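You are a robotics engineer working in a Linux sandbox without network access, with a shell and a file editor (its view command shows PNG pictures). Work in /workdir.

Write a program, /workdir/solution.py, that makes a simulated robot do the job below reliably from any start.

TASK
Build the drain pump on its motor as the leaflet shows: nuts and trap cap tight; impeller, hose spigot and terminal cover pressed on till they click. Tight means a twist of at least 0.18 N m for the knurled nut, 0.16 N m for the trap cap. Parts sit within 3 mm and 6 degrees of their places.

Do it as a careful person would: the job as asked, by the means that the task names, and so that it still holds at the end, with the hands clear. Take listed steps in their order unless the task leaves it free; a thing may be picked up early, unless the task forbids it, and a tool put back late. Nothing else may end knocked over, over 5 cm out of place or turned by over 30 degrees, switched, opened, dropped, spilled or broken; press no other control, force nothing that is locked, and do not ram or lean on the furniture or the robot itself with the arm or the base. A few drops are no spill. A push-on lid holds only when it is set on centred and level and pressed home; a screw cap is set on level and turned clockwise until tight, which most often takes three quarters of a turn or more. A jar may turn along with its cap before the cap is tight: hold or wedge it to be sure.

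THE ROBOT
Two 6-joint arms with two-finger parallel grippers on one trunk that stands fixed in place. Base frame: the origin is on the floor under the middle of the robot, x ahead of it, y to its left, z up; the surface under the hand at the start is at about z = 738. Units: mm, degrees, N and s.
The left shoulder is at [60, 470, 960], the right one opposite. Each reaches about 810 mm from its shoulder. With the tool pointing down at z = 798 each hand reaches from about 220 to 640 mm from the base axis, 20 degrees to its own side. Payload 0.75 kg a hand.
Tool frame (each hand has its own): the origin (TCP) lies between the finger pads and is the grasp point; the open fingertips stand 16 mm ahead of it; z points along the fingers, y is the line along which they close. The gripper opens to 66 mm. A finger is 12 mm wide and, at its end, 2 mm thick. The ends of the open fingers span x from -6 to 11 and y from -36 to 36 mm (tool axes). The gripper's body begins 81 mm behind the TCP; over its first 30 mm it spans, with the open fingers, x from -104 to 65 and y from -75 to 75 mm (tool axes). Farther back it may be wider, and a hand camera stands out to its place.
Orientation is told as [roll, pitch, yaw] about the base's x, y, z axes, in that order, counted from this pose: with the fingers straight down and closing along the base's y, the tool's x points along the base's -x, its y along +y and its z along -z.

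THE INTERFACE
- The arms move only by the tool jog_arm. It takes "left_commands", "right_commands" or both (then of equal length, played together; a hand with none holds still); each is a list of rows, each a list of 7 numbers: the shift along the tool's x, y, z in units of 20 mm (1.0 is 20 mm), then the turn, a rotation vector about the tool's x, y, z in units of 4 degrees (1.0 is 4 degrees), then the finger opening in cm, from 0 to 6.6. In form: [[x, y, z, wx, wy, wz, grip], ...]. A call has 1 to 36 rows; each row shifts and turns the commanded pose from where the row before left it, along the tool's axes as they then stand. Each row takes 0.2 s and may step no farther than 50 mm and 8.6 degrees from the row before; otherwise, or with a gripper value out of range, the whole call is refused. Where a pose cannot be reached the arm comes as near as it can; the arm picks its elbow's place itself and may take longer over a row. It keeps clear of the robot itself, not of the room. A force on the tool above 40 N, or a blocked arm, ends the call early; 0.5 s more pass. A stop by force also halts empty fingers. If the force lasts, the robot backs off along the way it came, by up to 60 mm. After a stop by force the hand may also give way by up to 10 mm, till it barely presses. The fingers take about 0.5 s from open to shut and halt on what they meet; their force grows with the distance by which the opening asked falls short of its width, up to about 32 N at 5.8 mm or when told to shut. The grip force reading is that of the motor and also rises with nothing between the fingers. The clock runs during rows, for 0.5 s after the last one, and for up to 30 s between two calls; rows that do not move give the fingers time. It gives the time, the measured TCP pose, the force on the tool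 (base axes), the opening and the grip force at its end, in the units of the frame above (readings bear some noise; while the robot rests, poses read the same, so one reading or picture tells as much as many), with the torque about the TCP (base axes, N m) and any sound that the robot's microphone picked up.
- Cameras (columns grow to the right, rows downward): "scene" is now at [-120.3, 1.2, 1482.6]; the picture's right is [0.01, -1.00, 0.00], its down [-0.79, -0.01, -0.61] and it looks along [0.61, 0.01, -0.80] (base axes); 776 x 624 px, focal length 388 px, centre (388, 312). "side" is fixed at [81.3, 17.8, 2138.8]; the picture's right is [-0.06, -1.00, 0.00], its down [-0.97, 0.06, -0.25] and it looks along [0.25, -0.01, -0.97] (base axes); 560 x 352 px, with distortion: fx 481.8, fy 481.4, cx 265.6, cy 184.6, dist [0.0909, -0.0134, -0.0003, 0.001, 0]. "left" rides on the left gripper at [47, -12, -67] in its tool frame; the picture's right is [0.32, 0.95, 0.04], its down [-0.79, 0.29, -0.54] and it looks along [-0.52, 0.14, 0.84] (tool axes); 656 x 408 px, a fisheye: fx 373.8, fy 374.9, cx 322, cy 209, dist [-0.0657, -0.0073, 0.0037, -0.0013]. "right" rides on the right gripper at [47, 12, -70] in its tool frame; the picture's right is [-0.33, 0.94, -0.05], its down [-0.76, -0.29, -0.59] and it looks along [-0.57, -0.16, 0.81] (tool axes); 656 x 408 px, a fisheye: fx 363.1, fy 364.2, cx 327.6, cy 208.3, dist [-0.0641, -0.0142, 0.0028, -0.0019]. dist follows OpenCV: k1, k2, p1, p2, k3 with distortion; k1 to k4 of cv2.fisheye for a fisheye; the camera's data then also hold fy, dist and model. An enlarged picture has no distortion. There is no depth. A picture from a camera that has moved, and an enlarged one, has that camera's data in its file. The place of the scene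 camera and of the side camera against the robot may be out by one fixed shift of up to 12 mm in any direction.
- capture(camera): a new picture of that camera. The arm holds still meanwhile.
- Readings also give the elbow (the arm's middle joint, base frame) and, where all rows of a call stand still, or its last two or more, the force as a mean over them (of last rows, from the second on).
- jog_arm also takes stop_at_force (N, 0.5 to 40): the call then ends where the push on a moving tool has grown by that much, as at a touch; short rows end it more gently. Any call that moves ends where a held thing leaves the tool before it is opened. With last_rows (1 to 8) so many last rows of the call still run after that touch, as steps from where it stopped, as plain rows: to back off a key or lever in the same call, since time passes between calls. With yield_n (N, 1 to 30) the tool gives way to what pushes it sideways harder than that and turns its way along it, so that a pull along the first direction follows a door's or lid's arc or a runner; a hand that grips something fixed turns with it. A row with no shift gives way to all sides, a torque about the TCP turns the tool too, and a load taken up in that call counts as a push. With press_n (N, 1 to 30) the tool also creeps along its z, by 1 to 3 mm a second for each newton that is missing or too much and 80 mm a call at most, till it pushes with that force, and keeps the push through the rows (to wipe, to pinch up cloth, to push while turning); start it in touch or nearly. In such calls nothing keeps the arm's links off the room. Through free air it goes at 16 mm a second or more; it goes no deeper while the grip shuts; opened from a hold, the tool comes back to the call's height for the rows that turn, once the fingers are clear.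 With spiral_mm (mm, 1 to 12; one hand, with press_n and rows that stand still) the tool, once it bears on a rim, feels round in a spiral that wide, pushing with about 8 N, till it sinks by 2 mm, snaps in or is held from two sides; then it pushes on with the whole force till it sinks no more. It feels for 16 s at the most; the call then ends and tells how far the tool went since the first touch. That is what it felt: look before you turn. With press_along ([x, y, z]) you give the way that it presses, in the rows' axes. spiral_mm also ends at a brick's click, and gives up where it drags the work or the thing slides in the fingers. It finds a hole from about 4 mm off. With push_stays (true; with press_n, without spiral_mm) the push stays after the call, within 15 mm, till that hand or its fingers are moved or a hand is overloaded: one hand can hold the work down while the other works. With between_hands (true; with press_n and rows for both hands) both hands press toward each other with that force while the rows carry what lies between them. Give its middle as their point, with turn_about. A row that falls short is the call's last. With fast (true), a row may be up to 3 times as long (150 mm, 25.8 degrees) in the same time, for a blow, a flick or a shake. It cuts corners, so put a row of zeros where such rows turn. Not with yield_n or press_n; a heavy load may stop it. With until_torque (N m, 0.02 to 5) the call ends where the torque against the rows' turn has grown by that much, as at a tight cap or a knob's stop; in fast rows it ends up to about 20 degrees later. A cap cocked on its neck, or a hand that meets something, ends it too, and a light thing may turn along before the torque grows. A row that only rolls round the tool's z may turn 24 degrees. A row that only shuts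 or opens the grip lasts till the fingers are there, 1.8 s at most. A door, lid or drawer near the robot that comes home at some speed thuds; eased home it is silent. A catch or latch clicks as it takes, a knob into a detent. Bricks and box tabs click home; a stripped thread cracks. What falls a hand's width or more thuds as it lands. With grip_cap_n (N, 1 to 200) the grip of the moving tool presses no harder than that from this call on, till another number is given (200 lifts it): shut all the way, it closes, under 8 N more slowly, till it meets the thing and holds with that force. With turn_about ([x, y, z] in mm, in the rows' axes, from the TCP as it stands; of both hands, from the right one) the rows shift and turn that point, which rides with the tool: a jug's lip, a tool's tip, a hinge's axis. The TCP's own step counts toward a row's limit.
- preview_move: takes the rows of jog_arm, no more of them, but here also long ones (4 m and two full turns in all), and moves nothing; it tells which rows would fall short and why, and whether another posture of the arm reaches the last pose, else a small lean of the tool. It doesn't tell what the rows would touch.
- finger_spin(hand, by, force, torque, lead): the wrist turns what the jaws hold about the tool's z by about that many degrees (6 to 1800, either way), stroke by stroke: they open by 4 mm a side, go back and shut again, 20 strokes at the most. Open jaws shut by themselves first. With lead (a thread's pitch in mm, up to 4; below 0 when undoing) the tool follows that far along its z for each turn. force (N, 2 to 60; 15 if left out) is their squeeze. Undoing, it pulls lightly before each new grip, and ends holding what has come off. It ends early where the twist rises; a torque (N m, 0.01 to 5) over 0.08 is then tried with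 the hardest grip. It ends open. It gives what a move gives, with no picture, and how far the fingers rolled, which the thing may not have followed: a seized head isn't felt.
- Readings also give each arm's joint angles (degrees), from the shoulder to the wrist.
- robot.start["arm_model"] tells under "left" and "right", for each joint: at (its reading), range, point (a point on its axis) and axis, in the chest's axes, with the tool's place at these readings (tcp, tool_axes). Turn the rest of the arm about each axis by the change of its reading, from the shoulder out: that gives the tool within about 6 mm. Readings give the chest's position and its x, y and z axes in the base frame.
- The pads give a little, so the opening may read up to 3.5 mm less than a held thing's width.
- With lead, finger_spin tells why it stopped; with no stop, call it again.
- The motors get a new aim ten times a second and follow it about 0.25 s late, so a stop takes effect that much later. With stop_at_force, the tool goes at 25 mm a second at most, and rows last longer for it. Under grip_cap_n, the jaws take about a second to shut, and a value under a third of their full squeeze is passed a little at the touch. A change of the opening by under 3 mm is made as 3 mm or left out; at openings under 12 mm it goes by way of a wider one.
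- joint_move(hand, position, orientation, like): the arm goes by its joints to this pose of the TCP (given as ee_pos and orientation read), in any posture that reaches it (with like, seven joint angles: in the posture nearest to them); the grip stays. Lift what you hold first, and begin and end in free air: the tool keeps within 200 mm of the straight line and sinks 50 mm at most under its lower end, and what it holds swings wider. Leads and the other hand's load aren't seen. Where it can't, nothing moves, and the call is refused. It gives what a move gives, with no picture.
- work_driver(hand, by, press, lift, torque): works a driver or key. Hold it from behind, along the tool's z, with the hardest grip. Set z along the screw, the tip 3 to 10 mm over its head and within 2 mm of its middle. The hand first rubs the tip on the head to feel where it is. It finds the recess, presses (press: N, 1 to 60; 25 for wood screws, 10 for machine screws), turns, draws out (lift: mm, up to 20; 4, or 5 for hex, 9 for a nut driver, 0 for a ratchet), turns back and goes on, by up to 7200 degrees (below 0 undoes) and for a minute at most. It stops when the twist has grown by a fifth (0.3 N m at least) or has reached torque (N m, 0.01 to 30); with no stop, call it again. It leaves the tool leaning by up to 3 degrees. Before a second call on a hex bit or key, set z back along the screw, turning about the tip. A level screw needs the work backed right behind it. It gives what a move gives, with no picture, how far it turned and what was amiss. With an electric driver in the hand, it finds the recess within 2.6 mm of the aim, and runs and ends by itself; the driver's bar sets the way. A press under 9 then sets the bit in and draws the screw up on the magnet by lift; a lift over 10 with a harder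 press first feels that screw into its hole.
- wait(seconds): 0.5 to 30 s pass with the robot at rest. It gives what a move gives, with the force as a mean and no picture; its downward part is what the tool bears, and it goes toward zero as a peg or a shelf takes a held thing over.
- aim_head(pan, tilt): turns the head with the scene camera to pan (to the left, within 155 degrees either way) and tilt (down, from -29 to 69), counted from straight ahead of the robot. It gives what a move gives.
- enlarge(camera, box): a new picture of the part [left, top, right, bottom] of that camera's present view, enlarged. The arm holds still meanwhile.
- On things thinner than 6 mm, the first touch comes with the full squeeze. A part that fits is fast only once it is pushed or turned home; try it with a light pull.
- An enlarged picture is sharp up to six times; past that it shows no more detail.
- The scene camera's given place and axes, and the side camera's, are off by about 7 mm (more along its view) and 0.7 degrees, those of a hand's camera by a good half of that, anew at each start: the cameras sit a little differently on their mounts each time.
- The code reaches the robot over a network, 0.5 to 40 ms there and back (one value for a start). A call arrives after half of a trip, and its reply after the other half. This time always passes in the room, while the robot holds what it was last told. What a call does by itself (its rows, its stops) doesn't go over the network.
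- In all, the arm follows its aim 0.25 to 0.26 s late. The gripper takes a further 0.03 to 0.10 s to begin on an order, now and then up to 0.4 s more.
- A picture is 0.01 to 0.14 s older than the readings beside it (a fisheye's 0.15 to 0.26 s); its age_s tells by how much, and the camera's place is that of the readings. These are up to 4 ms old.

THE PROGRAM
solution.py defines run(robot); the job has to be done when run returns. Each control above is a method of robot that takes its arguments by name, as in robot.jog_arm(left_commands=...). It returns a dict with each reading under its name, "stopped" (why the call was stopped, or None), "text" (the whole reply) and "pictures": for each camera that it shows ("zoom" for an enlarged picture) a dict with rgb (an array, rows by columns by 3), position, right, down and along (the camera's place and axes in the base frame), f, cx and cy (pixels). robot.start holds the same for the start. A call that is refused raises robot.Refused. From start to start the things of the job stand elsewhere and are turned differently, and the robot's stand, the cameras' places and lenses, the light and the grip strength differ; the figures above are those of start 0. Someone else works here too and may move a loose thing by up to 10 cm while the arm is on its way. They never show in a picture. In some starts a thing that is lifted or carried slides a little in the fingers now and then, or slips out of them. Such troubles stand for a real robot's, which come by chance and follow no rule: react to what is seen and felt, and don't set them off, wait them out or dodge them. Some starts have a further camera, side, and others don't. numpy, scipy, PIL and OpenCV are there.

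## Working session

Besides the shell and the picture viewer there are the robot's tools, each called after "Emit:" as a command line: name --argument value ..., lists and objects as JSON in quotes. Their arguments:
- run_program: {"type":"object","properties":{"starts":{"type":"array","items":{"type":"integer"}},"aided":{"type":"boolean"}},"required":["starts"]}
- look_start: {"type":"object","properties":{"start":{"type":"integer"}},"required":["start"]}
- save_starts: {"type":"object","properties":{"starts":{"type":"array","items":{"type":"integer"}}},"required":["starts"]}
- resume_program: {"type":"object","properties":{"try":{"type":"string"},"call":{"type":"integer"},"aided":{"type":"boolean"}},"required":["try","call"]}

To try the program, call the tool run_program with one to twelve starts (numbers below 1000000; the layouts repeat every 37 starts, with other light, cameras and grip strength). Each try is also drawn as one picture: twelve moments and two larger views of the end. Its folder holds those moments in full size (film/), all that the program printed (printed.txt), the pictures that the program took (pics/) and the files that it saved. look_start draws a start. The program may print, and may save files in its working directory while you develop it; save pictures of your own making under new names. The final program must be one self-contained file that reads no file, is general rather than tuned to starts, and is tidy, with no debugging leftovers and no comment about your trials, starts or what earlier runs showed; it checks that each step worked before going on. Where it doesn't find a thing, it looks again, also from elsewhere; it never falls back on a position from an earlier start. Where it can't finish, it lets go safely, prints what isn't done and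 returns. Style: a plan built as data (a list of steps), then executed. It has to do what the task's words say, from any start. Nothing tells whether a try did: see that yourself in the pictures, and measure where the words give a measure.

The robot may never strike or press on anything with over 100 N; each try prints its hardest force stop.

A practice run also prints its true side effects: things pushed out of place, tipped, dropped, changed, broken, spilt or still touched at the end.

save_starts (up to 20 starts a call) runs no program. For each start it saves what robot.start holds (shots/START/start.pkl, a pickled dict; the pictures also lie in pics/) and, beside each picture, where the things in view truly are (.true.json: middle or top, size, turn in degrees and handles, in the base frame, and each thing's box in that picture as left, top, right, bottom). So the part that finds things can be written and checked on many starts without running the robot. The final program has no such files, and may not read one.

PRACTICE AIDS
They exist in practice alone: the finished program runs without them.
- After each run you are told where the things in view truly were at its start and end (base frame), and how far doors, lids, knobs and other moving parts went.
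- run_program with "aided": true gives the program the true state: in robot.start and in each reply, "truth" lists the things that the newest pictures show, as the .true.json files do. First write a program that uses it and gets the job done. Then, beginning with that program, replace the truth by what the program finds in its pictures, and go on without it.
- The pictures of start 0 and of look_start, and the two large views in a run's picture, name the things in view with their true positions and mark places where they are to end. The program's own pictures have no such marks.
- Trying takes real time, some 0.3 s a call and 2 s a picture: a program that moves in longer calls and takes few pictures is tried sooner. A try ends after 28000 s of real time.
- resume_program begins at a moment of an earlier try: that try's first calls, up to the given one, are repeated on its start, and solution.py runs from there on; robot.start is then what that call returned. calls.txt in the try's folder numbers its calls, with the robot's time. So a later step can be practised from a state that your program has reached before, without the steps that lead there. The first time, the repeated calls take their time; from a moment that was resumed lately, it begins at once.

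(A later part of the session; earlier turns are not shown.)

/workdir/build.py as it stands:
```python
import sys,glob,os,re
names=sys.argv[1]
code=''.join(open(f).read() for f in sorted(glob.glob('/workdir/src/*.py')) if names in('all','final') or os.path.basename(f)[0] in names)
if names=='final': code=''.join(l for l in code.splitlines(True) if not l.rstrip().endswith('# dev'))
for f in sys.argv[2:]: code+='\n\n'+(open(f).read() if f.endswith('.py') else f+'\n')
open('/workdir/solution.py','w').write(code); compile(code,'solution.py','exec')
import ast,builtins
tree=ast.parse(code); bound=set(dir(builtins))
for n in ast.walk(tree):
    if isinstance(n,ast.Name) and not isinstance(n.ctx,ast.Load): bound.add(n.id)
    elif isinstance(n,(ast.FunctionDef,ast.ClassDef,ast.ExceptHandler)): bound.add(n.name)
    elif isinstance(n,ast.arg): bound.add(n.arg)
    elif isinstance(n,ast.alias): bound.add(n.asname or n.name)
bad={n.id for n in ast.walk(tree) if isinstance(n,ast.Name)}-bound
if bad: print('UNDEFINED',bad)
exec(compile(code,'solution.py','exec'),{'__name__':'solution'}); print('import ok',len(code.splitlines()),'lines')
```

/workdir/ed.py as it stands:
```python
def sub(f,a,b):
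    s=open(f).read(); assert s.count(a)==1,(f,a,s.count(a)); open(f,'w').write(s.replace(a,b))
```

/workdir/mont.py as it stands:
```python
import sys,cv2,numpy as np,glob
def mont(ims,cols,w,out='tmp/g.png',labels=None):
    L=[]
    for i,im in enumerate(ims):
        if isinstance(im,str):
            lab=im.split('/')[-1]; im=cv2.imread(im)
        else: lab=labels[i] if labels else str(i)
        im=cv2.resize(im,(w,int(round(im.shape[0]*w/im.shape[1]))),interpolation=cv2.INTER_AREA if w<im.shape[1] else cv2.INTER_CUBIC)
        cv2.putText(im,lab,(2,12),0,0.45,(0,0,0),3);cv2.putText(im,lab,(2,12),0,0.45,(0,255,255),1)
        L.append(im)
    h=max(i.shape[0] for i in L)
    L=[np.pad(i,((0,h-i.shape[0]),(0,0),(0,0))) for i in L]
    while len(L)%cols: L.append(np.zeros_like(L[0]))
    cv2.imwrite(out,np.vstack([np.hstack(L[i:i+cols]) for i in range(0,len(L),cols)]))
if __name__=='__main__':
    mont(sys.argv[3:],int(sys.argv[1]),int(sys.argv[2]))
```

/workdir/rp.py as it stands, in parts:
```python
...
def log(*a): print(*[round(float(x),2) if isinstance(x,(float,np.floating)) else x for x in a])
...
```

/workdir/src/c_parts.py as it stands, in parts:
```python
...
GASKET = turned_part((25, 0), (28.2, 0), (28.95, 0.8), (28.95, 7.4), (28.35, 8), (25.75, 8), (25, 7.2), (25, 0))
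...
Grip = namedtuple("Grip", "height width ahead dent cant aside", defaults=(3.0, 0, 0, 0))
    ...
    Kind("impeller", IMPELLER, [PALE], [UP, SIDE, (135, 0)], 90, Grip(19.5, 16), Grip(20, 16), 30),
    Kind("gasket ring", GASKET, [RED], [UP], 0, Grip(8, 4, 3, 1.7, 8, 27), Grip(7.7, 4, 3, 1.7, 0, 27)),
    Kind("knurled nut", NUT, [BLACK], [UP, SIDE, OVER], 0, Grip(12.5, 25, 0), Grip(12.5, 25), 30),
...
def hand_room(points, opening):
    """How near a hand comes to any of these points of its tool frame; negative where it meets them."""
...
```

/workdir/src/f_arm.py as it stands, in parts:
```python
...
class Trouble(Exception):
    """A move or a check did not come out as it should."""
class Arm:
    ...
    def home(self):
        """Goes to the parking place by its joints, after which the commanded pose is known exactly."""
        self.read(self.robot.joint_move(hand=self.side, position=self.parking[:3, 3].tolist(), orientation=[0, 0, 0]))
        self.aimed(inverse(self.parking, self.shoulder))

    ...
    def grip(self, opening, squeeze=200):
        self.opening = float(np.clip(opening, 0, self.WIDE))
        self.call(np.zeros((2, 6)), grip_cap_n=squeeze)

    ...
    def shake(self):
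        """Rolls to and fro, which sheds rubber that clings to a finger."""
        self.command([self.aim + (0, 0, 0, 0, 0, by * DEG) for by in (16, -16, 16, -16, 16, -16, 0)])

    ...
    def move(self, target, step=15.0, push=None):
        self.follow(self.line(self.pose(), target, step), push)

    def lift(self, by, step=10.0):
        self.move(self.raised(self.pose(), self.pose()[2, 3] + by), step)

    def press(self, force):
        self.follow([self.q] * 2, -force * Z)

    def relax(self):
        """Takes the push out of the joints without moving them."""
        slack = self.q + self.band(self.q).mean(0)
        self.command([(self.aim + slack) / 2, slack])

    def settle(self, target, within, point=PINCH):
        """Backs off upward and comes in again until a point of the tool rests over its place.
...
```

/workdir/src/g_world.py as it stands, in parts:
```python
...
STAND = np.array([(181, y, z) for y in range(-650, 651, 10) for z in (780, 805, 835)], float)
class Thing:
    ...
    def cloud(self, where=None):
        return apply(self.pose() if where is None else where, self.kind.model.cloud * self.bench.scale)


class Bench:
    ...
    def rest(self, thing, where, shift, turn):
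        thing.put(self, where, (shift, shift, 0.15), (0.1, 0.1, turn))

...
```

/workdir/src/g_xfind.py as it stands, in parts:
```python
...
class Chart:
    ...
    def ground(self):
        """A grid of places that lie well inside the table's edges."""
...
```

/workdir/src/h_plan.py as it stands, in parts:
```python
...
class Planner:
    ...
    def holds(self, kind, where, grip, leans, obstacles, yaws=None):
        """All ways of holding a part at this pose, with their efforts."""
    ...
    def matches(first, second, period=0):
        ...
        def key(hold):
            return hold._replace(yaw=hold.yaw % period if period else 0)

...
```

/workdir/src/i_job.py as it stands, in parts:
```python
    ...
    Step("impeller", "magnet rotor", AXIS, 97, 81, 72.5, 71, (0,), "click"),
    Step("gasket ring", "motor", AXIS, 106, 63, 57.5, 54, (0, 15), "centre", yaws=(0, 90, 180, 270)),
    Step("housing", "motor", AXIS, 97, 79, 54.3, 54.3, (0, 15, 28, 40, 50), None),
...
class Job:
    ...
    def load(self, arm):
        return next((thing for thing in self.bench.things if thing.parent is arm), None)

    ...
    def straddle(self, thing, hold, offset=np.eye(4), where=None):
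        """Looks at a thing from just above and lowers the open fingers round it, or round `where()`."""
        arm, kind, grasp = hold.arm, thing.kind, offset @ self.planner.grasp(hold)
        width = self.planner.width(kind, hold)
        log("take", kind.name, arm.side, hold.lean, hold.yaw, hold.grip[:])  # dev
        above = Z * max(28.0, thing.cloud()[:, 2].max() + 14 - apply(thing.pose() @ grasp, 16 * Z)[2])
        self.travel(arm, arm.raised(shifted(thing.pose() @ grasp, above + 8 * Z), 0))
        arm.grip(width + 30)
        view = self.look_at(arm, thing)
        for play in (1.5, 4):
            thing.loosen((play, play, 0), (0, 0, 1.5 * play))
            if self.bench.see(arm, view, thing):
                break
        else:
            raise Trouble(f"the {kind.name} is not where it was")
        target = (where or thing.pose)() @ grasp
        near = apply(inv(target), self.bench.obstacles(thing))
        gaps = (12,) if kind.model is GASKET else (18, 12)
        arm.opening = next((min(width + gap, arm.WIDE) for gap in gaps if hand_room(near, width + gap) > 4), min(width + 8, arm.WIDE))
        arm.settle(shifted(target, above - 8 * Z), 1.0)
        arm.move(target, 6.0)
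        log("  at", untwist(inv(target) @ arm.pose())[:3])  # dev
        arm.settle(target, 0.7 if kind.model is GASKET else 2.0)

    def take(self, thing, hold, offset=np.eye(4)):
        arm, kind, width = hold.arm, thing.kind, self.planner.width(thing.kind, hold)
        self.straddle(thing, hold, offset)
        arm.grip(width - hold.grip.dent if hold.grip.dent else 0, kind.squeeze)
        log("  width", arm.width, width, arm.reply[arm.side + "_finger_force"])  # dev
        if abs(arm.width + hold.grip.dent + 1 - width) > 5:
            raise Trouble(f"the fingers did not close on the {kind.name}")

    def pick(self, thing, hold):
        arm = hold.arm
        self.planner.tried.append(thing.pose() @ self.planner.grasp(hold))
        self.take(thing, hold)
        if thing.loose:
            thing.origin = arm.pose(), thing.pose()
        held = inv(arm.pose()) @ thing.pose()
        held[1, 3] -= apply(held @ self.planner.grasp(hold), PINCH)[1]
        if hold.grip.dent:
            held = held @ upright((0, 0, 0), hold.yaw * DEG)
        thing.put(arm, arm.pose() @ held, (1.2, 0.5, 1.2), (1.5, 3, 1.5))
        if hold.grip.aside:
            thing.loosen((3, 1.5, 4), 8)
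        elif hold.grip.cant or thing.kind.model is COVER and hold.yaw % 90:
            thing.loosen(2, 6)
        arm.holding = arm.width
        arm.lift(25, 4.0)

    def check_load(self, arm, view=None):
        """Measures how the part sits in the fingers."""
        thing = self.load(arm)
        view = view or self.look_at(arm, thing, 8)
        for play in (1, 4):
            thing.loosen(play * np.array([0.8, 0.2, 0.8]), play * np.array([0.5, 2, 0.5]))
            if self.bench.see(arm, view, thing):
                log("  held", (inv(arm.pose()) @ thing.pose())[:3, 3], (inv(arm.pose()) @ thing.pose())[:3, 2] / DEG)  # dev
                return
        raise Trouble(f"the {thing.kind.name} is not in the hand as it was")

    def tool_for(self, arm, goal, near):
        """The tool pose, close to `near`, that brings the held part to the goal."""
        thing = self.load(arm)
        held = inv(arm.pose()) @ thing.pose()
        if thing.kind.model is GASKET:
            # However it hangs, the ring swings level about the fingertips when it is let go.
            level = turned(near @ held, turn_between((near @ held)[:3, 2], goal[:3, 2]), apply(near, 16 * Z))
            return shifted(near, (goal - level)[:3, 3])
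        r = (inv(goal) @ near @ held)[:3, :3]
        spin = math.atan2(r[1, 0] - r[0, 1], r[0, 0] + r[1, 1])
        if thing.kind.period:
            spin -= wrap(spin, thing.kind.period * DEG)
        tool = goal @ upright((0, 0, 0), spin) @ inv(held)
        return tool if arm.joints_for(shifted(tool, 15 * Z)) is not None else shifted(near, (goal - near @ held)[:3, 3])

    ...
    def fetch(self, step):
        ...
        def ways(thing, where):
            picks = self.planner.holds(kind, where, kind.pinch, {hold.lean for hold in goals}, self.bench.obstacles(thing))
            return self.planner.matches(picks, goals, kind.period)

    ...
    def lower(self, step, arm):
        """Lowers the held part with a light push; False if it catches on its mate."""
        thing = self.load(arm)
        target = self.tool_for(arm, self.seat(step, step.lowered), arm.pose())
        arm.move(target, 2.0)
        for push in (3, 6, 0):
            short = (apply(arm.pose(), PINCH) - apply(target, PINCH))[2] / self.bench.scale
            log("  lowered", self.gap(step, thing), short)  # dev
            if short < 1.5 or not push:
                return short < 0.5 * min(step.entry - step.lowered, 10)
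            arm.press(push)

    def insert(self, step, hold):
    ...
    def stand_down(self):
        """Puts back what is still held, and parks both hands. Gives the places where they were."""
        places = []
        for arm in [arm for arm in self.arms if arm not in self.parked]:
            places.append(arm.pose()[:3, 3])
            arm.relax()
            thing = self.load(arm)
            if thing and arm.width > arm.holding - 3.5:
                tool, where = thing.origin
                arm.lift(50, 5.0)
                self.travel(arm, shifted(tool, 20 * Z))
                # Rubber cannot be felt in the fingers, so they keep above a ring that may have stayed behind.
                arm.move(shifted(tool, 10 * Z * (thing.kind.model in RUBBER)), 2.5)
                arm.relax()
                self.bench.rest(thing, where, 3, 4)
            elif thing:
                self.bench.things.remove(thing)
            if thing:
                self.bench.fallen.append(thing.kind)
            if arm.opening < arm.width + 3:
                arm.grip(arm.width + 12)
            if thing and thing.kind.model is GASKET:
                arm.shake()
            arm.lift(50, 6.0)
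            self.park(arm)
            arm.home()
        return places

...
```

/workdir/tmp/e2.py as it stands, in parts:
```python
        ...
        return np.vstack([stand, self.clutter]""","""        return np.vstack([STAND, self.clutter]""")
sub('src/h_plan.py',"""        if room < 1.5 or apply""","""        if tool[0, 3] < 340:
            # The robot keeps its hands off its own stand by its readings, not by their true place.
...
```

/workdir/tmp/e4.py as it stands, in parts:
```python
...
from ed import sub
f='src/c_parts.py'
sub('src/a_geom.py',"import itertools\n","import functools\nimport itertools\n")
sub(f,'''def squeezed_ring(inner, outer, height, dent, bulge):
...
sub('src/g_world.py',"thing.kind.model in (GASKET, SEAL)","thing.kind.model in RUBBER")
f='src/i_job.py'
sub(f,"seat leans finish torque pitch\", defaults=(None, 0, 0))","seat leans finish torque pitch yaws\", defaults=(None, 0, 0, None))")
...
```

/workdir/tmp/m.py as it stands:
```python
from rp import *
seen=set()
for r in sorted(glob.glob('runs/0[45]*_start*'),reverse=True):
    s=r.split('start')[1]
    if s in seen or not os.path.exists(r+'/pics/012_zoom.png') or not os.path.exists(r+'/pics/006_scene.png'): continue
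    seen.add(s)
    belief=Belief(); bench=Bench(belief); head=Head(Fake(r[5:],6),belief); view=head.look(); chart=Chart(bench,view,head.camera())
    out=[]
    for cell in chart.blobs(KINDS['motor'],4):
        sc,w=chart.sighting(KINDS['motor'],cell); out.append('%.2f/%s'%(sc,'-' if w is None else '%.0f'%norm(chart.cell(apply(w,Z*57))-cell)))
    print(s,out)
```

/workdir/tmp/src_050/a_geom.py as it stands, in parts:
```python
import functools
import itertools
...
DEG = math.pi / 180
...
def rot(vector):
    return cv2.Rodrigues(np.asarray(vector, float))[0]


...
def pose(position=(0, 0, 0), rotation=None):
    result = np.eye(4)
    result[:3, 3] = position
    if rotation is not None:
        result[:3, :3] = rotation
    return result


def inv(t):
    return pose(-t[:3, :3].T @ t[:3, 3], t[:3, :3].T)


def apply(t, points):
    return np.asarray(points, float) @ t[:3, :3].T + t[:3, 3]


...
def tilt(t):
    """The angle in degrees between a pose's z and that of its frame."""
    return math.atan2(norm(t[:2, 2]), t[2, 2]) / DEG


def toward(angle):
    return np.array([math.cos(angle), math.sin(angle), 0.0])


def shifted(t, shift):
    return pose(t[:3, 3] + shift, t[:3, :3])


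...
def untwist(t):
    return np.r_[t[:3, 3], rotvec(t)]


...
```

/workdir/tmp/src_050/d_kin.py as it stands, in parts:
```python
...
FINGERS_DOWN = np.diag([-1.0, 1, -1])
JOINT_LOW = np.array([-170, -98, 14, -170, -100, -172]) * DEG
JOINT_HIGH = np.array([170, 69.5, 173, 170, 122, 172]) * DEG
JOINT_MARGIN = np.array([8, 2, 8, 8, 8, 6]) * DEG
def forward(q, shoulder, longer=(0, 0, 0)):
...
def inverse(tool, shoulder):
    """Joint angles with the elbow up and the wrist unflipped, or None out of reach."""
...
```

Emit:
run_program --starts '[2,3,5,12,14]' --aided true

```text
start 2: the program ran to its end; ended at 743 s after 522 calls; force stops 0; side effects: none; picture: runs/054_start2/film.png
truly, at the start (base frame, mm): pump motor middle [366.0, -43.0, 806.0], turned 87.0 degrees; magnet rotor middle [317.0, 391.0, 778.0], turned 15.0 degrees; shaft seal middle [345.0, -280.0, 752.0]; gasket ring middle [475.0, 308.0, 747.0]; pump housing middle [489.0, 125.0, 785.0], turned 82.0 degrees; check valve middle [366.0, 96.0, 758.0], turned -90.0 degrees; coin strainer middle [572.0, -119.0, 765.0], turned -45.0 degrees; impeller middle [342.0, -441.0, 755.0], turned 41.0 degrees; knurled nut middle [451.0, 443.0, 752.0], turned 34.0 degrees; knurled nut middle [403.0, 191.0, 752.0], turned 102.0 degrees; knurled nut middle [231.0, -289.0, 752.0], turned -34.0 degrees; hose spigot middle [244.0, -339.0, 761.0], turned -176.0 degrees; trap cap middle [558.0, -414.0, 759.0], turned 13.0 degrees; terminal cover middle [417.0, -258.0, 754.0], turned 31.0 degrees; rotor block middle [331.0, 216.0, 754.0], turned -129.0 degrees
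truly, at the end (base frame, mm): pump motor middle [344.0, -72.0, 806.0], turned 97.0 degrees; magnet rotor middle [330.0, -74.0, 795.0], turned -3.0 degrees; shaft seal middle [330.0, -72.0, 806.0]; gasket ring middle [509.0, 332.0, 771.0]; pump housing middle [489.0, 125.0, 785.0], turned 82.0 degrees; check valve middle [366.0, 96.0, 758.0], turned -90.0 degrees; coin strainer middle [572.0, -119.0, 765.0], turned -45.0 degrees; impeller middle [330.0, -74.0, 831.0], turned 143.0 degrees; knurled nut middle [451.0, 443.0, 752.0], turned 34.0 degrees; knurled nut middle [403.0, 191.0, 752.0], turned 102.0 degrees; knurled nut middle [231.0, -289.0, 752.0], turned -34.0 degrees; hose spigot middle [244.0, -339.0, 761.0], turned -176.0 degrees; trap cap middle [558.0, -414.0, 759.0], turned 13.0 degrees; terminal cover middle [417.0, -258.0, 754.0], turned 31.0 degrees; rotor block middle [331.0, 216.0, 754.0], turned -129.0 degrees
Trouble: the gasket ring is not in the hand as it was.
Trouble: no gasket ring in sight.
Trouble: no gasket ring in sight.
Trouble: no gasket ring in sight.
Trouble: no gasket ring in sight.
Trouble: no gasket ring in sight.
Trouble: no gasket ring in sight.
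Giving up: too many attempts have failed.

start 3: the program ran to its end; ended at 428 s after 266 calls; force stops 0; side effects: none; picture: runs/054_start3/film.png
truly, at the start (base frame, mm): pump motor middle [430.0, -120.0, 794.0], turned -15.0 degrees; magnet rotor middle [274.0, 63.0, 767.0], turned -72.0 degrees; shaft seal middle [341.0, -390.0, 741.0]; gasket ring middle [542.0, 294.0, 737.0]; pump housing middle [477.0, 124.0, 774.0], turned -124.0 degrees; check valve middle [267.0, -251.0, 747.0], turned 22.0 degrees; coin strainer middle [545.0, -430.0, 755.0], turned 48.0 degrees; impeller middle [625.0, -284.0, 745.0], turned 90.0 degrees; knurled nut middle [290.0, 251.0, 742.0], turned -4.0 degrees; knurled nut middle [402.0, 394.0, 742.0], turned 14.0 degrees; knurled nut middle [261.0, -416.0, 742.0], turned -173.0 degrees; hose spigot middle [395.0, -429.0, 751.0], turned 76.0 degrees; trap cap middle [489.0, -327.0, 749.0], turned -98.0 degrees; terminal cover middle [333.0, -325.0, 744.0], turned -19.0 degrees; rotor block middle [353.0, 186.0, 744.0], turned -115.0 degrees; leaflet middle [728.0, 9.0, 874.0], turned -95.0 degrees
truly, at the end (base frame, mm): pump motor middle [394.0, -145.0, 794.0], turned -5.0 degrees; magnet rotor middle [395.0, -132.0, 784.0], turned -46.0 degrees; shaft seal middle [397.0, -132.0, 794.0]; gasket ring middle [394.0, -133.0, 794.0]; pump housing middle [401.0, -120.0, 831.0], turned -5.0 degrees; check valve middle [267.0, -251.0, 747.0], turned 22.0 degrees; coin strainer middle [545.0, -430.0, 755.0], turned 48.0 degrees; impeller middle [395.0, -132.0, 819.0], turned 130.0 degrees; knurled nut middle [290.0, 251.0, 742.0], turned -4.0 degrees; knurled nut middle [402.0, 394.0, 742.0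], turned 14.0 degrees; knurled nut middle [261.0, -416.0, 742.0], turned -173.0 degrees; hose spigot middle [395.0, -429.0, 751.0], turned 76.0 degrees; trap cap middle [489.0, -327.0, 749.0], turned -98.0 degrees; terminal cover middle [333.0, -325.0, 744.0], turned -19.0 degrees

start 5: the program ran to its end; ended at 618 s after 384 calls; force stops 0; side effects: none; picture: runs/054_start5/film.png
truly, at the start (base frame, mm): pump motor middle [405.0, 19.0, 799.0], turned -175.0 degrees; magnet rotor middle [410.0, 352.0, 772.0], turned -111.0 degrees; shaft seal middle [464.0, 457.0, 747.0]; gasket ring middle [580.0, 373.0, 743.0]; pump housing middle [527.0, 228.0, 778.0], turned 99.0 degrees; check valve middle [353.0, -153.0, 753.0], turned -19.0 degrees; coin strainer middle [583.0, 60.0, 760.0], turned 76.0 degrees; impeller middle [400.0, 264.0, 751.0], turned -174.0 degrees; knurled nut middle [409.0, -311.0, 747.0], turned -40.0 degrees; knurled nut middle [332.0, -286.0, 747.0], turned -165.0 degrees; knurled nut middle [555.0, -202.0, 747.0], turned -127.0 degrees; hose spigot middle [485.0, -200.0, 756.0], turned -147.0 degrees; trap cap middle [275.0, -384.0, 754.0], turned -155.0 degrees; terminal cover middle [539.0, -74.0, 750.0], turned -31.0 degrees; rotor block middle [347.0, 204.0, 750.0], turned -94.0 degrees
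truly, at the end (base frame, mm): pump motor middle [341.0, -88.0, 799.0], turned 173.0 degrees; magnet rotor middle [339.0, -100.0, 789.0], turned 154.0 degrees; shaft seal middle [340.0, -100.0, 799.0]; gasket ring middle [340.0, -100.0, 799.0]; pump housing middle [331.0, -114.0, 834.0], turned 173.0 degrees; check valve middle [516.0, -331.0, 753.0], turned -34.0 degrees; coin strainer middle [583.0, 60.0, 760.0], turned 76.0 degrees; impeller middle [339.0, -100.0, 823.0], turned -48.0 degrees; knurled nut middle [409.0, -311.0, 747.0], turned -40.0 degrees; knurled nut middle [332.0, -286.0, 747.0], turned -165.0 degrees; knurled nut middle [555.0, -202.0, 747.0], turned -127.0 degrees; hose spigot middle [485.0, -200.0, 756.0], turned -147.0 degrees; trap cap middle [275.0, -384.0, 754.0], turned -155.0 degrees; terminal cover middle [539.0, -74.0, 750.0], turned -31.0 degrees; rotor block middle [347.0, 204.0, 750.0], turned -94.0 degrees
Trouble: the gasket ring is not in the hand as it was.
Trouble: the gasket ring is not in the hand as it was.

start 12: the program ran to its end; ended at 457 s after 297 calls; force stops 0; side effects: none; picture: runs/054_start12/film.png
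truly, at the start (base frame, mm): pump motor middle [407.0, -17.0, 795.0], turned 127.0 degrees; magnet rotor middle [546.0, 69.0, 772.0], turned 76.0 degrees; shaft seal middle [423.0, -199.0, 749.0]; gasket ring middle [296.0, 398.0, 746.0]; pump housing middle [520.0, 243.0, 777.0], turned 50.0 degrees; check valve middle [326.0, 292.0, 754.0], turned -4.0 degrees; coin strainer middle [550.0, 2.0, 761.0], turned -90.0 degrees; impeller middle [653.0, -216.0, 752.0], turned -101.0 degrees; knurled nut middle [543.0, -212.0, 749.0], turned 8.0 degrees; knurled nut middle [595.0, -83.0, 749.0], turned -80.0 degrees; knurled nut middle [485.0, 364.0, 749.0], turned -160.0 degrees; hose spigot middle [453.0, -306.0, 757.0], turned -78.0 degrees; trap cap middle [400.0, -381.0, 755.0], turned 140.0 degrees; terminal cover middle [538.0, -290.0, 751.0], turned 134.0 degrees; rotor block middle [375.0, 182.0, 751.0], turned -29.0 degrees; leaflet middle [756.0, 58.0, 873.0], turned -84.0 degrees
truly, at the end (base frame, mm): pump motor middle [356.0, -69.0, 795.0], turned 112.0 degrees; magnet rotor middle [346.0, -73.0, 787.0], turned 47.0 degrees; shaft seal middle [347.0, -73.0, 795.0]; gasket ring middle [345.0, -73.0, 796.0]; pump housing middle [332.0, -73.0, 827.0], turned 112.0 degrees; check valve middle [326.0, 292.0, 754.0], turned -4.0 degrees; coin strainer middle [550.0, 2.0, 761.0], turned -90.0 degrees; impeller middle [346.0, -73.0, 817.0], turned -13.0 degrees; knurled nut middle [543.0, -212.0, 749.0], turned 8.0 degrees; knurled nut middle [595.0, -83.0, 749.0], turned -80.0 degrees; knurled nut middle [485.0, 364.0, 749.0], turned -160.0 degrees; hose spigot middle [453.0, -306.0, 757.0], turned -78.0 degrees; trap cap middle [400.0, -381.0, 755.0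], turned 140.0 degrees; terminal cover middle [538.0, -290.0, 751.0], turned 134.0 degrees
Trouble: the left arm was stopped in row 2 (left hand): the held thing left the tool; the commanded pose is now the measured one.

start 14: the program ran to its end; ended at 662 s after 413 calls; force stops 0; side effects: none; picture: runs/054_start14/film.png
truly, at the start (base frame, mm): pump motor middle [420.0, -35.0, 800.0], turned -88.0 degrees; magnet rotor middle [278.0, -124.0, 774.0], turned -99.0 degrees; shaft seal middle [218.0, -337.0, 750.0]; gasket ring middle [526.0, 89.0, 746.0]; pump housing middle [553.0, 269.0, 780.0], turned 105.0 degrees; check valve middle [432.0, -241.0, 755.0], turned -170.0 degrees; coin strainer middle [383.0, -216.0, 762.0], turned -148.0 degrees; impeller middle [424.0, 239.0, 753.0], turned -172.0 degrees; knurled nut middle [255.0, -223.0, 750.0], turned -44.0 degrees; knurled nut middle [320.0, -206.0, 750.0], turned -143.0 degrees; knurled nut middle [402.0, 128.0, 750.0], turned 140.0 degrees; hose spigot middle [562.0, -36.0, 759.0], turned 113.0 degrees; trap cap middle [431.0, -333.0, 757.0], turned 174.0 degrees; terminal cover middle [393.0, -269.0, 752.0], turned -137.0 degrees; rotor block middle [350.0, 194.0, 752.0], turned -85.0 degrees; leaflet middle [693.0, -119.0, 866.0], turned -96.0 degrees
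truly, at the end (base frame, mm): pump motor middle [375.0, -104.0, 800.0], turned -100.0 degrees; magnet rotor middle [387.0, -106.0, 790.0], turned -57.0 degrees; shaft seal middle [388.0, -104.0, 800.0]; gasket ring middle [387.0, -105.0, 800.0]; pump housing middle [398.0, -113.0, 834.0], turned -100.0 degrees; check valve middle [432.0, -241.0, 755.0], turned -170.0 degrees; coin strainer middle [383.0, -216.0, 762.0], turned -148.0 degrees; impeller middle [387.0, -106.0, 823.0], turned 32.0 degrees; knurled nut middle [255.0, -223.0, 750.0], turned -44.0 degrees; knurled nut middle [320.0, -206.0, 750.0], turned -143.0 degrees; knurled nut middle [402.0, 128.0, 750.0], turned 140.0 degrees; hose spigot middle [562.0, -36.0, 759.0], turned 113.0 degrees; trap cap middle [431.0, -333.0, 757.0], turned 174.0 degrees; terminal cover middle [393.0, -269.0, 752.0], turned -137.0 degrees; rotor block middle [350.0, 194.0, 752.0], turned -85.0 degrees
Trouble: the left arm was stopped in row 3 (left hand): the held thing left the tool; the commanded pose is now the measured one.
Trouble: the left arm was stopped in row 11 (left hand): the held thing left the tool; the commanded pose is now the measured one.
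```

```bash
cd /workdir && cat > gl.sh <<'EOF'
r=$1; shift
for s in $*; do echo "== $s"; awk '/CHECKPOINT 3/{f=1} /CHECKPOINT 4/{f=0} f' runs/${r}_start$s/log.txt | grep -v -E "(see [0-9]+|found) (motor|magnet|shaft|housing|knurled|check|coin|trap|hose|terminal|rotor|impeller)|CHECKPOINT|hop |  at |!" | cut -d' ' -f3- | tr -s ' '| sed -e 's/gasket ring//; s/ ([78].*//; s/\] range.*//; s/ok \([0-9.]*\) .*/\1/; s/\(\.[0-9]\)[0-9]\([] ]\)/\1\2/g; s/tilt None.*//; s/\(settle[^]]*\]\).*/\1/'| cut -c1-70 | head -${N:-40} | tr '\n' ';' | sed 's/;take/\ntake/g' | tr -s ' '; echo; done
EOF
./gl.sh 054 2 3 5 12 14; cp tmp/m.py m_.py; python m_.py; rm m_.py
```

```text
== 2
take left 15 300; see 31 0.73; settle 1 [0.0 0.1 0.5]; settle 2 [ 0.5 -0.4 0.5 ]; width 3.6 4.3 0.5; see 32 NO 0.2 174 [ 8.9 0.7 6.3 -15. 21.5 -0.8; see 32 NO 0.1 419 [ 3.4 1.7 2.3 2.7 -10.9 0.8;TROUBLE the is not in the hand as it was; MOVED [503.0, 329.0, 771.0] ; see 33 NO 0.1 191 [ -4.8 -10.4 -0.5 -0.4 -1.1 -0.1;TROUBLE no in sight; MOVED [509.0, 332.0, 771.0] ;TROUBLE no in sight; MOVED [509.0, 332.0, 771.0] ;TROUBLE no in sight; MOVED [509.0, 332.0, 771.0] ;TROUBLE no in sight; MOVED [509.0, 332.0, 771.0] ;TROUBLE no in sight; MOVED [509.0, 332.0, 771.0] ;TROUBLE no in sight; MOVED [509.0, 332.0, 771.0] ;
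== 3
take left 0 15; see 33 0.7; settle 1 [-0.3 0.1 -1.5]; settle 0 [-0.2 0.0 -0.0]; width 2.3 4.2 0.8; see 34 0.48; held [ 2.9 -26.2 23.6] [ 11.1 -8.5 -55.5]; settle 1 [-0.1 0.1 0.2]
take right 0 15; see 35 0.38; settle 6 [-0.1 -0.6 -1.2]; settle 1 [0.2 0.5 0.7]; width 2.1 4.2 0.7; see 36 0.57; held [ 5.1 26.8 26.1] [ -1.5 10.4 -56.3]; settle 0 [-0.9 -0.4 0.9]; see 37 0.58; held [ 4.9 26.8 26.4] [ -1.7 10.2 -56.3]; settle 0 [-0.0 0.2 0.0]; lowered [-1.0 -0.9 2.2] -0.36; see 38 0.57; held [ 3.9 26.7 24.9] [ -0.7 9. -56.5]; settle 3 [ 0.5 -0.1 -0.0]; see 39 0.69; seated True [-0.5 -1.1 -0.0] 0.94; see 40 0.71; seated True [-0.6 -1.1 -0. ] 0.87; TRUTH [-1. -1.2 -0.4] ;
== 5
take left 15 315; see 37 0.64; settle 1 [ 0.3 -0.2 -0.5]; settle 4 [-0.6 0.5 1.4]; width 1.8 4.1 0.0; see 38 NO 0.1 503 [ -6.1 2.3 -13.6 19.3 16. -0.3; see 38 NO 0.1 212 [ 24.4 5.1 -20.5 4.2 -22.2 1.3;TROUBLE the is not in the hand as it was; MOVED [351.0, -89.0, 846.0] ; see 39 0.84
take left 15 0; see 41 0.63; settle 2 [-0.0 0.7 -0.3]; settle 2 [0.5 0.1 1.4]; width 2.8 4.1 1.2; see 42 NO 0.1 341 [ 1.8 1.5 -0. -3.4 28.3 -0.4; see 42 NO 0.1 431 [ 5.9 1. -8.6 -5.6 30.5 -2. ;TROUBLE the is not in the hand as it was; MOVED [578.0, 378.0, 743.0] ; see 43 0.81
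take left 15 45; see 45 0.56; settle 1 [-0.7 -0.4 -1.8]; settle 1 [-0.1 0.3 1.4]; width 2.1 4.1 1.3; see 46 0.49; held [ 4.8 -24.7 25.9] [-18.1 -6.2 -53.9]; settle 2 [-0.2 0.1 -0.9]; see 47 0.53; held [ 4.1 -24.6 27.0] [-19.2 -5.3 -53.7 ]; settle 3 [-0.3 0.0 -0.5]; lowered [0.1 0.3 5.7] 0.74; see 48 0.41; held [ 3.9 -24.5 27.8 ] [-22.2 -4.9 -52.5]; settle 3 [-0.0 0.3 -0.8 ]; see 49 0.61; seated True [-0.4 -1.5 0.9] 2.42; see 50 0.63; seated True [-0.3 -1.4 0.9] 2.72; TRUTH [-0.3 -1.8 0.1] ;
== 12
take left 15 285; see 33 0.76; settle 3 [-0.0 -1.1 -0.0]; settle 8 [ 1.3 -0.1 1.3];TROUBLE the left arm was stopped in row 2 (left hand): the held thing ; MOVED [299.0, 404.0, 751.0] ; see 34 NO 0.1 211 [ 6.6 -3.7 -0.4 0.4 1.1 -0.1; see 34 0.88;found 1.8 [323.9 388.1 745.0] 0.0; see 35 0.76
take left 15 285; see 36 0.77; settle 2 [-0.8 0.3 -1.2 ]; settle 3 [ 0.4 -0.1 1.7]; width 1.3 3.7 0.1; see 37 0.51; held [ 3.2 -22.2 22.6] [ -4.9 -4.5 -56.9 ]; settle 4 [ 0.8 0.0 -1.0]; see 38 0.54; held [ 3.3 -22.2 22.8] [ -5.5 -4.6 -56.8]; settle 5 [-0.0 -0.5 0.0]; lowered [-1.7 -0.1 8.5] 4.44; lowered [0.2 0.7 2.2] -2.04; see 39 0.58; held [ 3.6 -22.5 23.0] [ -4.8 -5.2 -56.8]; settle 6 [0.2 0.5 0.3]; see 40 0.64; seated True [0.7 0.0 0.3 ] 0.39; see 41 0.63; seated True [0.7 0.2 0.5] 0.51; TRUTH [0.4 0.1 0.1] ;
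== 14
take left 15 30; see 40 0.66; settle 1 [0.6 0.5 0.0]; settle 3 [0.4 0.2 0.0]; width 2.8 4.0 5.0;TROUBLE the left arm was stopped in row 3 (left hand): the held thing ; see 41 0.86; see 42 0.76
take left 28 345; see 43 0.67; settle 1 [ 0.5 -0.8 -0.2]; settle 2 [-0.3 0.5 0.4]; width 3.1 4.0 3.6; see 44 0.57; held [ 7.3 -24.3 22.5 ] [-22.9 -5.6 -52.2]; settle 1 [ 0.8 0.4 -0.7]
take right 0 195; see 45 0.7; settle 2 [0.4 0.4 0.7]; settle 0 [ 0.5 -0.3 0.8]; width 2.5 4.0 1.8; see 46 0.53; held [ 4.0 21.4 27.1 ] [ 10.1 9.6 -55.5]; settle 3 [-1.0 0.0 -1.2]; see 47 0.5; held [ 4. 21.1 28.7] [ 11.0 11.5 -55.0]; settle 1 [-0.1 0.3 0.3]; lowered [-0.9 -0.4 3.5 ] 2.31; lowered [ 4.1 -2.7 -5.3] -5.95; see 48 0.45; held [ 2.2 21.6 28.0] [ 8.9 10.9 -55.5]; settle 6 [ 0.4 0.2 -0.7]; see 49 0.72; seated True [-0.8 -0.9 0.2] 0.42; see 50 0.73; seated True [-0.8 -0.9 0.2] 0.27; TRUTH [-0.9 -1.6 -0.3] ;
5 ['1.46/38', '0.00/-', '0.00/-', '0.00/-']
3 ['1.35/42', '0.00/-', '0.00/-', '0.00/-']
2 ['1.29/19', '0.00/-', '0.00/-', '0.00/-']
14 ['1.45/32', '0.00/-', '0.00/-', '0.00/-']
12 ['1.36/25', '0.00/-', '0.00/-', '0.00/-']
17 ['1.36/31', '0.00/-', '0.00/-', '0.00/-']
0 ['1.51/20', '0.00/-', '0.58/51', '0.00/-']
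6 ['1.28/35', '0.00/-', '0.00/-', '0.00/-']
4 ['1.53/30', '0.00/-', '0.00/-', '0.00/-']
1 ['1.53/20', '0.00/-', '0.00/-', '0.00/-']
19 ['1.38/33', '0.00/-', '0.00/-', '0.00/-']
16 ['1.32/36', '0.00/-', '0.00/-', '0.00/-']
10 ['1.43/20', '0.00/-', '0.00/-', '0.00/-']
```

```bash
cd /workdir && python mont.py 5 260 runs/054_start2/v/{031,032,034}.jpg runs/054_start5/v/{038,042}.jpg; grep -E " at " runs/054_start{2,5,12}/log.txt | tail -0; awk '/CHECKPOINT 3/{f=1} f' runs/054_start2/log.txt | head -16 | cut -c1-140
```

```text
167 262 CHECKPOINT 3 call 167
167 262 take gasket ring left 15 300 (8, 4, 3, 1.7, 8, 27)
172 274   see 31 gasket ring ok 0.73 1229 [-0.   0.6 -0.3  0.2 -0.1 -0.1] range -0.05 Bench 117
173 276   settle 1 [0.02 0.14 0.52] [ 0.02  0.01 -0.02 -0.06 -0.05 -0.01]
174 277   at [ 0.29  0.53 -0.76]
176 281   settle 2 [ 0.51 -0.4   0.5 ] [ 0.01  0.01  0.07 -0.21 -0.12 -0.01]
177 282   width 3.6 4.32 0.5
181 291   see 32 gasket ring NO 0.26 174 [  8.9   0.7   6.3 -15.   21.5  -0.8] range 3.21 Arm 92
181 291   see 32 gasket ring NO 0.1 419 [  3.4   1.7   2.3   2.7 -10.9   0.8] range -0.17 Arm 92
181 291 TROUBLE the gasket ring is not in the hand as it was
182 291   MOVED gasket ring [503.0, 329.0, 771.0] tilt None by 446.32
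201 316   see 33 motor ok 0.67 894 [ 0.1  0.7  1.   0.1 -0.  -0.1] range -0.15 Bench 798
201 316   see 33 housing ok 0.64 548 [-0.3  0.4  0.1  0.3  0.2 -0.1] range -0.03 Bench 895
201 316   see 33 rotor block ok 0.74 122 [-0.5  0.1  0.6 -0.2  0.2 -0.1] range -0.09 Bench 821
201 316   see 33 gasket ring NO 0.14 191 [ -4.8 -10.4  -0.5  -0.4  -1.1  -0.1] range -0.63 Bench 919
201 316   see 33 trap cap ok 0.84 93 [ 1.9 -1.  -1.7 -0.  -0.9 -0. ] range 0.27 Bench 997
```

View /workdir/tmp/g.png

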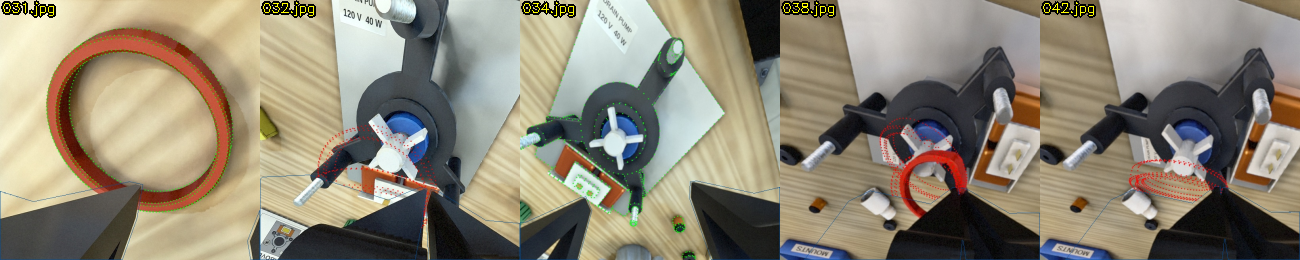

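```bash
cd /workdir && cat > tmp/e.py <<'EOF'
import sys; sys.path.insert(0,'/workdir')
from ed import sub
J='src/i_job.py'; P='src/h_plan.py'; C='src/c_parts.py'
sub(C,'Grip(8, 4, 3, 1.7, 8, 27), Grip(7.7, 4, 3, 1.7, 0, 27))','Grip(7, 4, 3, 1.8, 8, 27), Grip(7, 4, 3, 1.8, 0, 27))')
sub(J,'106, 63, 57.5, 54, (0, 15), "centre"','106, 63, 57.5, 54, (0,), "centre"')
sub(P,'return hold._replace(yaw=hold.yaw % period if period else 0)','return hold.arm, hold.lean, hold.yaw % period if period else 0, round(hold.grip.cant / 90)')
sub(J,'self.planner.holds(kind, where, kind.pinch, {hold','self.planner.holds(kind, where, kind.pinch._replace(cant=0), {hold')
sub(J,'''        arm.settle(target, 0.7 if kind.model is GASKET else 2.0)
''','''        arm.settle(target, 0.7 if kind.model is GASKET else 2.0)
        if kind.model is GASKET:
            # The ring's wall rolls away under fingertips that are not right down on the ground.
            arm.press(3)
            arm.relax()
            log("  down", untwist(inv(target) @ arm.pose())[:3])  # dev
''')
sub(J,'''        arm.grip(width - hold.grip.dent if hold.grip.dent else 0, kind.squeeze)
        log("  width", arm.width, width, arm.reply[arm.side + "_finger_force"])  # dev
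''','''        arm.grip(width - hold.grip.dent * self.bench.scale if hold.grip.dent else 0, kind.squeeze)
        for _ in range(4):
            log("  width", arm.width, width, arm.reply[arm.side + "_finger_force"])  # dev
            if not hold.grip.dent or arm.width < width - 1.1:
                break
            arm.grip(width + 6, kind.squeeze)
            arm.grip(width - hold.grip.dent * self.bench.scale, kind.squeeze)
''')
sub(J,'''        arm.holding = arm.width
        arm.lift(25, 4.0)
''','''        arm.holding = arm.width
        if thing.kind.model is GASKET:
            self.try_hold(arm, thing)
        arm.lift(25, 4.0)

    def try_hold(self, arm, thing):
        """Lifts a part just off the table, and puts it down again unless it hangs well."""
        tool, where = thing.origin
        with contextlib.suppress(Trouble):
            arm.lift(18, 4.0)
            self.check_load(arm)
            if tilt(thing.pose()) < 20 and thing.cloud()[:, 2].min() > self.bench.top + 2:
                return
        arm.move(shifted(tool, 6 * Z), 4.0)
        arm.grip(arm.width + 12)
        self.bench.rest(thing, where, 4, 4)
        raise Trouble(f"the {thing.kind.name} does not hang well")
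''')
sub(J,'''            if short < 1.5 or not push:
''','''            if thing.kind.model is GASKET:
                return short < 8
            if short < 1.5 or not push:
''')
sub(J,'''            if thing and thing.kind.model is GASKET:
                arm.shake()
            arm.lift(50, 6.0)
''','''            arm.lift(50, 6.0)
            if 0 < arm.holding < 5:
                arm.shake()
''')
sub('src/a_geom.py','import functools','import contextlib\nimport functools')
EOF
python tmp/e.py && python build.py all devtail.py "run=guarded(spied(run))" && V=1 timeout 500 python dry.py 2>&1 | sed 's/ .*|rin/ /; s/|hou.*//' | tr '\n' ';'; echo; sed -n 1,40p src/a_geom.py | head -24; grep -n "^20[4-9] \|^21[0-9] " runs/050_start4/calls.txt | head -3
```

```text
import ok 1939 lines
0  l0 R ;1  L ;2  L ;3  l0 R ;4  L ;5  L ;6  L ;7  L ;8  l0 R ;9  l0 R ;10  L ;11  L ;12  L ;13  l0 r15 R ;14  l15 R ;15  l0 r15 R ;16  l0 r15 R ;17  L ;18  l0 R ;19  l0 R ;
import contextlib
import functools
import itertools
import math
from collections import namedtuple

import cv2
import numpy as np
from scipy.spatial import cKDTree
from scipy.spatial.transform import Rotation

cv2.setNumThreads(1)
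DEG = math.pi / 180
X, Y, Z = np.eye(3)


# ---------------------------------------------------------------- poses (4 x 4, mm)

def rot(vector):
    return cv2.Rodrigues(np.asarray(vector, float))[0]


def rotvec(matrix):
    return Rotation.from_matrix(matrix[:3, :3]).as_rotvec()
204:204 339.8 s enlarge
205:205 345.2 s jog_arm
206:206 350.8 s jog_arm
```

```bash
cd /workdir && cat > exp11.py <<'EOF'
def experiment(robot):
    job=Job(robot); arm=job.arms[1]
    for a in job.arms: a.home()
    rng=np.random.default_rng(0); out=[]
    while len(out)<420:
        p=np.array([rng.uniform(205,330),rng.uniform(-560,-20),rng.uniform(738,790)])
        lean=rng.choice([0,0,0,15,30,50])*DEG; d=rng.uniform(0,6.3)
        T=pose(p,rot(toward(d)*lean)@rot(Z*rng.uniform(-2.9,2.9))@FINGERS_DOWN)
        q=inverse(T,arm.shoulder); up=shifted(T,150*Z); qu=inverse(up,arm.shoulder)
        if q is None or qu is None or (q<JOINT_LOW+JOINT_MARGIN).any() or (q>JOINT_HIGH-JOINT_MARGIN).any() or q[4]<15*DEG or abs(q[3])>110*DEG or abs(T[2,1])>.55: continue
        if hand_room(apply(inv(T),STAND),66)<-5: continue
        rows=[];at=arm.sent
        for P in [forward(arm.aim+(qu-arm.aim)*s,arm.shoulder) for s in (.33,.66,1)]+[T]:
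            rows.append([*map(float,untwist(inv(at)@P)/np.repeat([20,4*DEG],3)),3.0]); at=P
        r=robot.preview_move(right_commands=rows); out.append((T,q,r['text']))
    pickle.dump((arm.shoulder,out),open('prev.pkl','wb')); log({k:v for k,v in r.items() if k!='pictures'})
EOF
python build.py all devtail.py exp11.py "run=guarded(spied(experiment))"
```

```text
import ok 1957 lines
```

Emit:
run_program --starts '[4]' --aided true

```text
start 4: the program ran to its end; ended at 12 s after 422 calls; force stops 0; side effects: none; picture: runs/055_start4/film.png
truly, at the start (base frame, mm): pump motor middle [415.0, 23.0, 790.0], turned -109.0 degrees; magnet rotor middle [285.0, 290.0, 765.0], turned 141.0 degrees; shaft seal middle [418.0, 421.0, 740.0]; gasket ring middle [306.0, 370.0, 737.0]; pump housing middle [507.0, 201.0, 770.0], turned 134.0 degrees; check valve middle [403.0, -171.0, 746.0], turned 7.0 degrees; coin strainer middle [439.0, -333.0, 753.0], turned 174.0 degrees; impeller middle [246.0, -410.0, 744.0], turned 88.0 degrees; knurled nut middle [558.0, -93.0, 741.0], turned 8.0 degrees; knurled nut middle [403.0, -130.0, 741.0], turned -134.0 degrees; knurled nut middle [261.0, -64.0, 741.0], turned 26.0 degrees; hose spigot middle [312.0, -171.0, 749.0], turned 126.0 degrees; trap cap middle [340.0, -365.0, 747.0], turned -89.0 degrees; terminal cover middle [625.0, 315.0, 743.0], turned 73.0 degrees; rotor block middle [359.0, 214.0, 743.0], turned -128.0 degrees; rubber mount middle [674.0, -539.0, 746.0], turned -47.0 degrees
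truly, at the end (base frame, mm): pump motor middle [415.0, 23.0, 790.0], turned -109.0 degrees; magnet rotor middle [285.0, 290.0, 765.0], turned 141.0 degrees; shaft seal middle [418.0, 421.0, 740.0]; gasket ring middle [306.0, 370.0, 737.0]; pump housing middle [507.0, 201.0, 770.0], turned 134.0 degrees; check valve middle [403.0, -171.0, 746.0], turned 7.0 degrees; coin strainer middle [439.0, -333.0, 753.0], turned 174.0 degrees; impeller middle [246.0, -410.0, 744.0], turned 88.0 degrees; knurled nut middle [558.0, -93.0, 741.0], turned 8.0 degrees; knurled nut middle [403.0, -130.0, 741.0], turned -134.0 degrees; knurled nut middle [261.0, -64.0, 741.0], turned 26.0 degrees; hose spigot middle [312.0, -171.0, 749.0], turned 126.0 degrees; trap cap middle [340.0, -365.0, 747.0], turned -89.0 degrees; terminal cover middle [625.0, 315.0, 743.0], turned 73.0 degrees; rotor block middle [359.0, 214.0, 743.0], turned -128.0 degrees
```

```bash
cd /workdir && cut -c1-600 runs/055_start4/log.txt | tail -3; cat > m_.py <<'EOF'
from rp import *
import re,collections
sh,out=pickle.load(open('runs/055_start4/prev.pkl','rb'))
C=collections.Counter(re.sub(r'-?[\d.]+','N',t)[:260] for _,_,t in out)
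for k,v in C.most_common(6): print(v,k)
EOF
python m_.py
```

```text
422 4 {'stopped': None, 'text': 'every row is in reach', 'every row is in reach': '', 'truth': [{'name': 'pump motor', 'centre': [415.0, 23.0, 790.0], 'size': [147.0, 182.0, 113.0], 'yaw': -109.0, 'tilt': 0, 'foot_top_z': [733.0, 846.0]}, {'name': 'magnet rotor', 'centre': [285.0, 290.0, 765.0], 'size': [20.0, 20.0, 63.0], 'yaw': 141.0, 'tilt': 0, 'foot_top_z': [733.0, 796.0]}, {'name': 'shaft seal', 'centre': [418.0, 421.0, 740.0], 'corners': [[429.0, 411.0, 733.0], [428.0, 432.0, 733.0], [407.0, 431.0, 733.0], [407.0, 410.0, 733.0]], 'top_z': 747.0}, {'name': 'gasket ring', 'centre': [306.0,
395 every row is in reach
17 right hand would fall short: row N (row N: the arm would meet the robot's body; short by N mm and N degrees; no clear posture reaches the last pose from here; it does with the tool turned by [N, N, N] degrees about the base axes)
4 right hand would fall short: row N (row N: joint N at its end (N is at the shoulder); short by N mm and N degrees; another posture of the arm reaches the last pose)
3 right hand would fall short: row N (row N: the arm would meet the robot's body; short by N mm and N degrees; another posture of the arm reaches the last pose)
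1 right hand would fall short: row N, N (row N: joint N at its end (N is at the shoulder); short by N mm and N degrees; another posture of the arm reaches the last pose)
```

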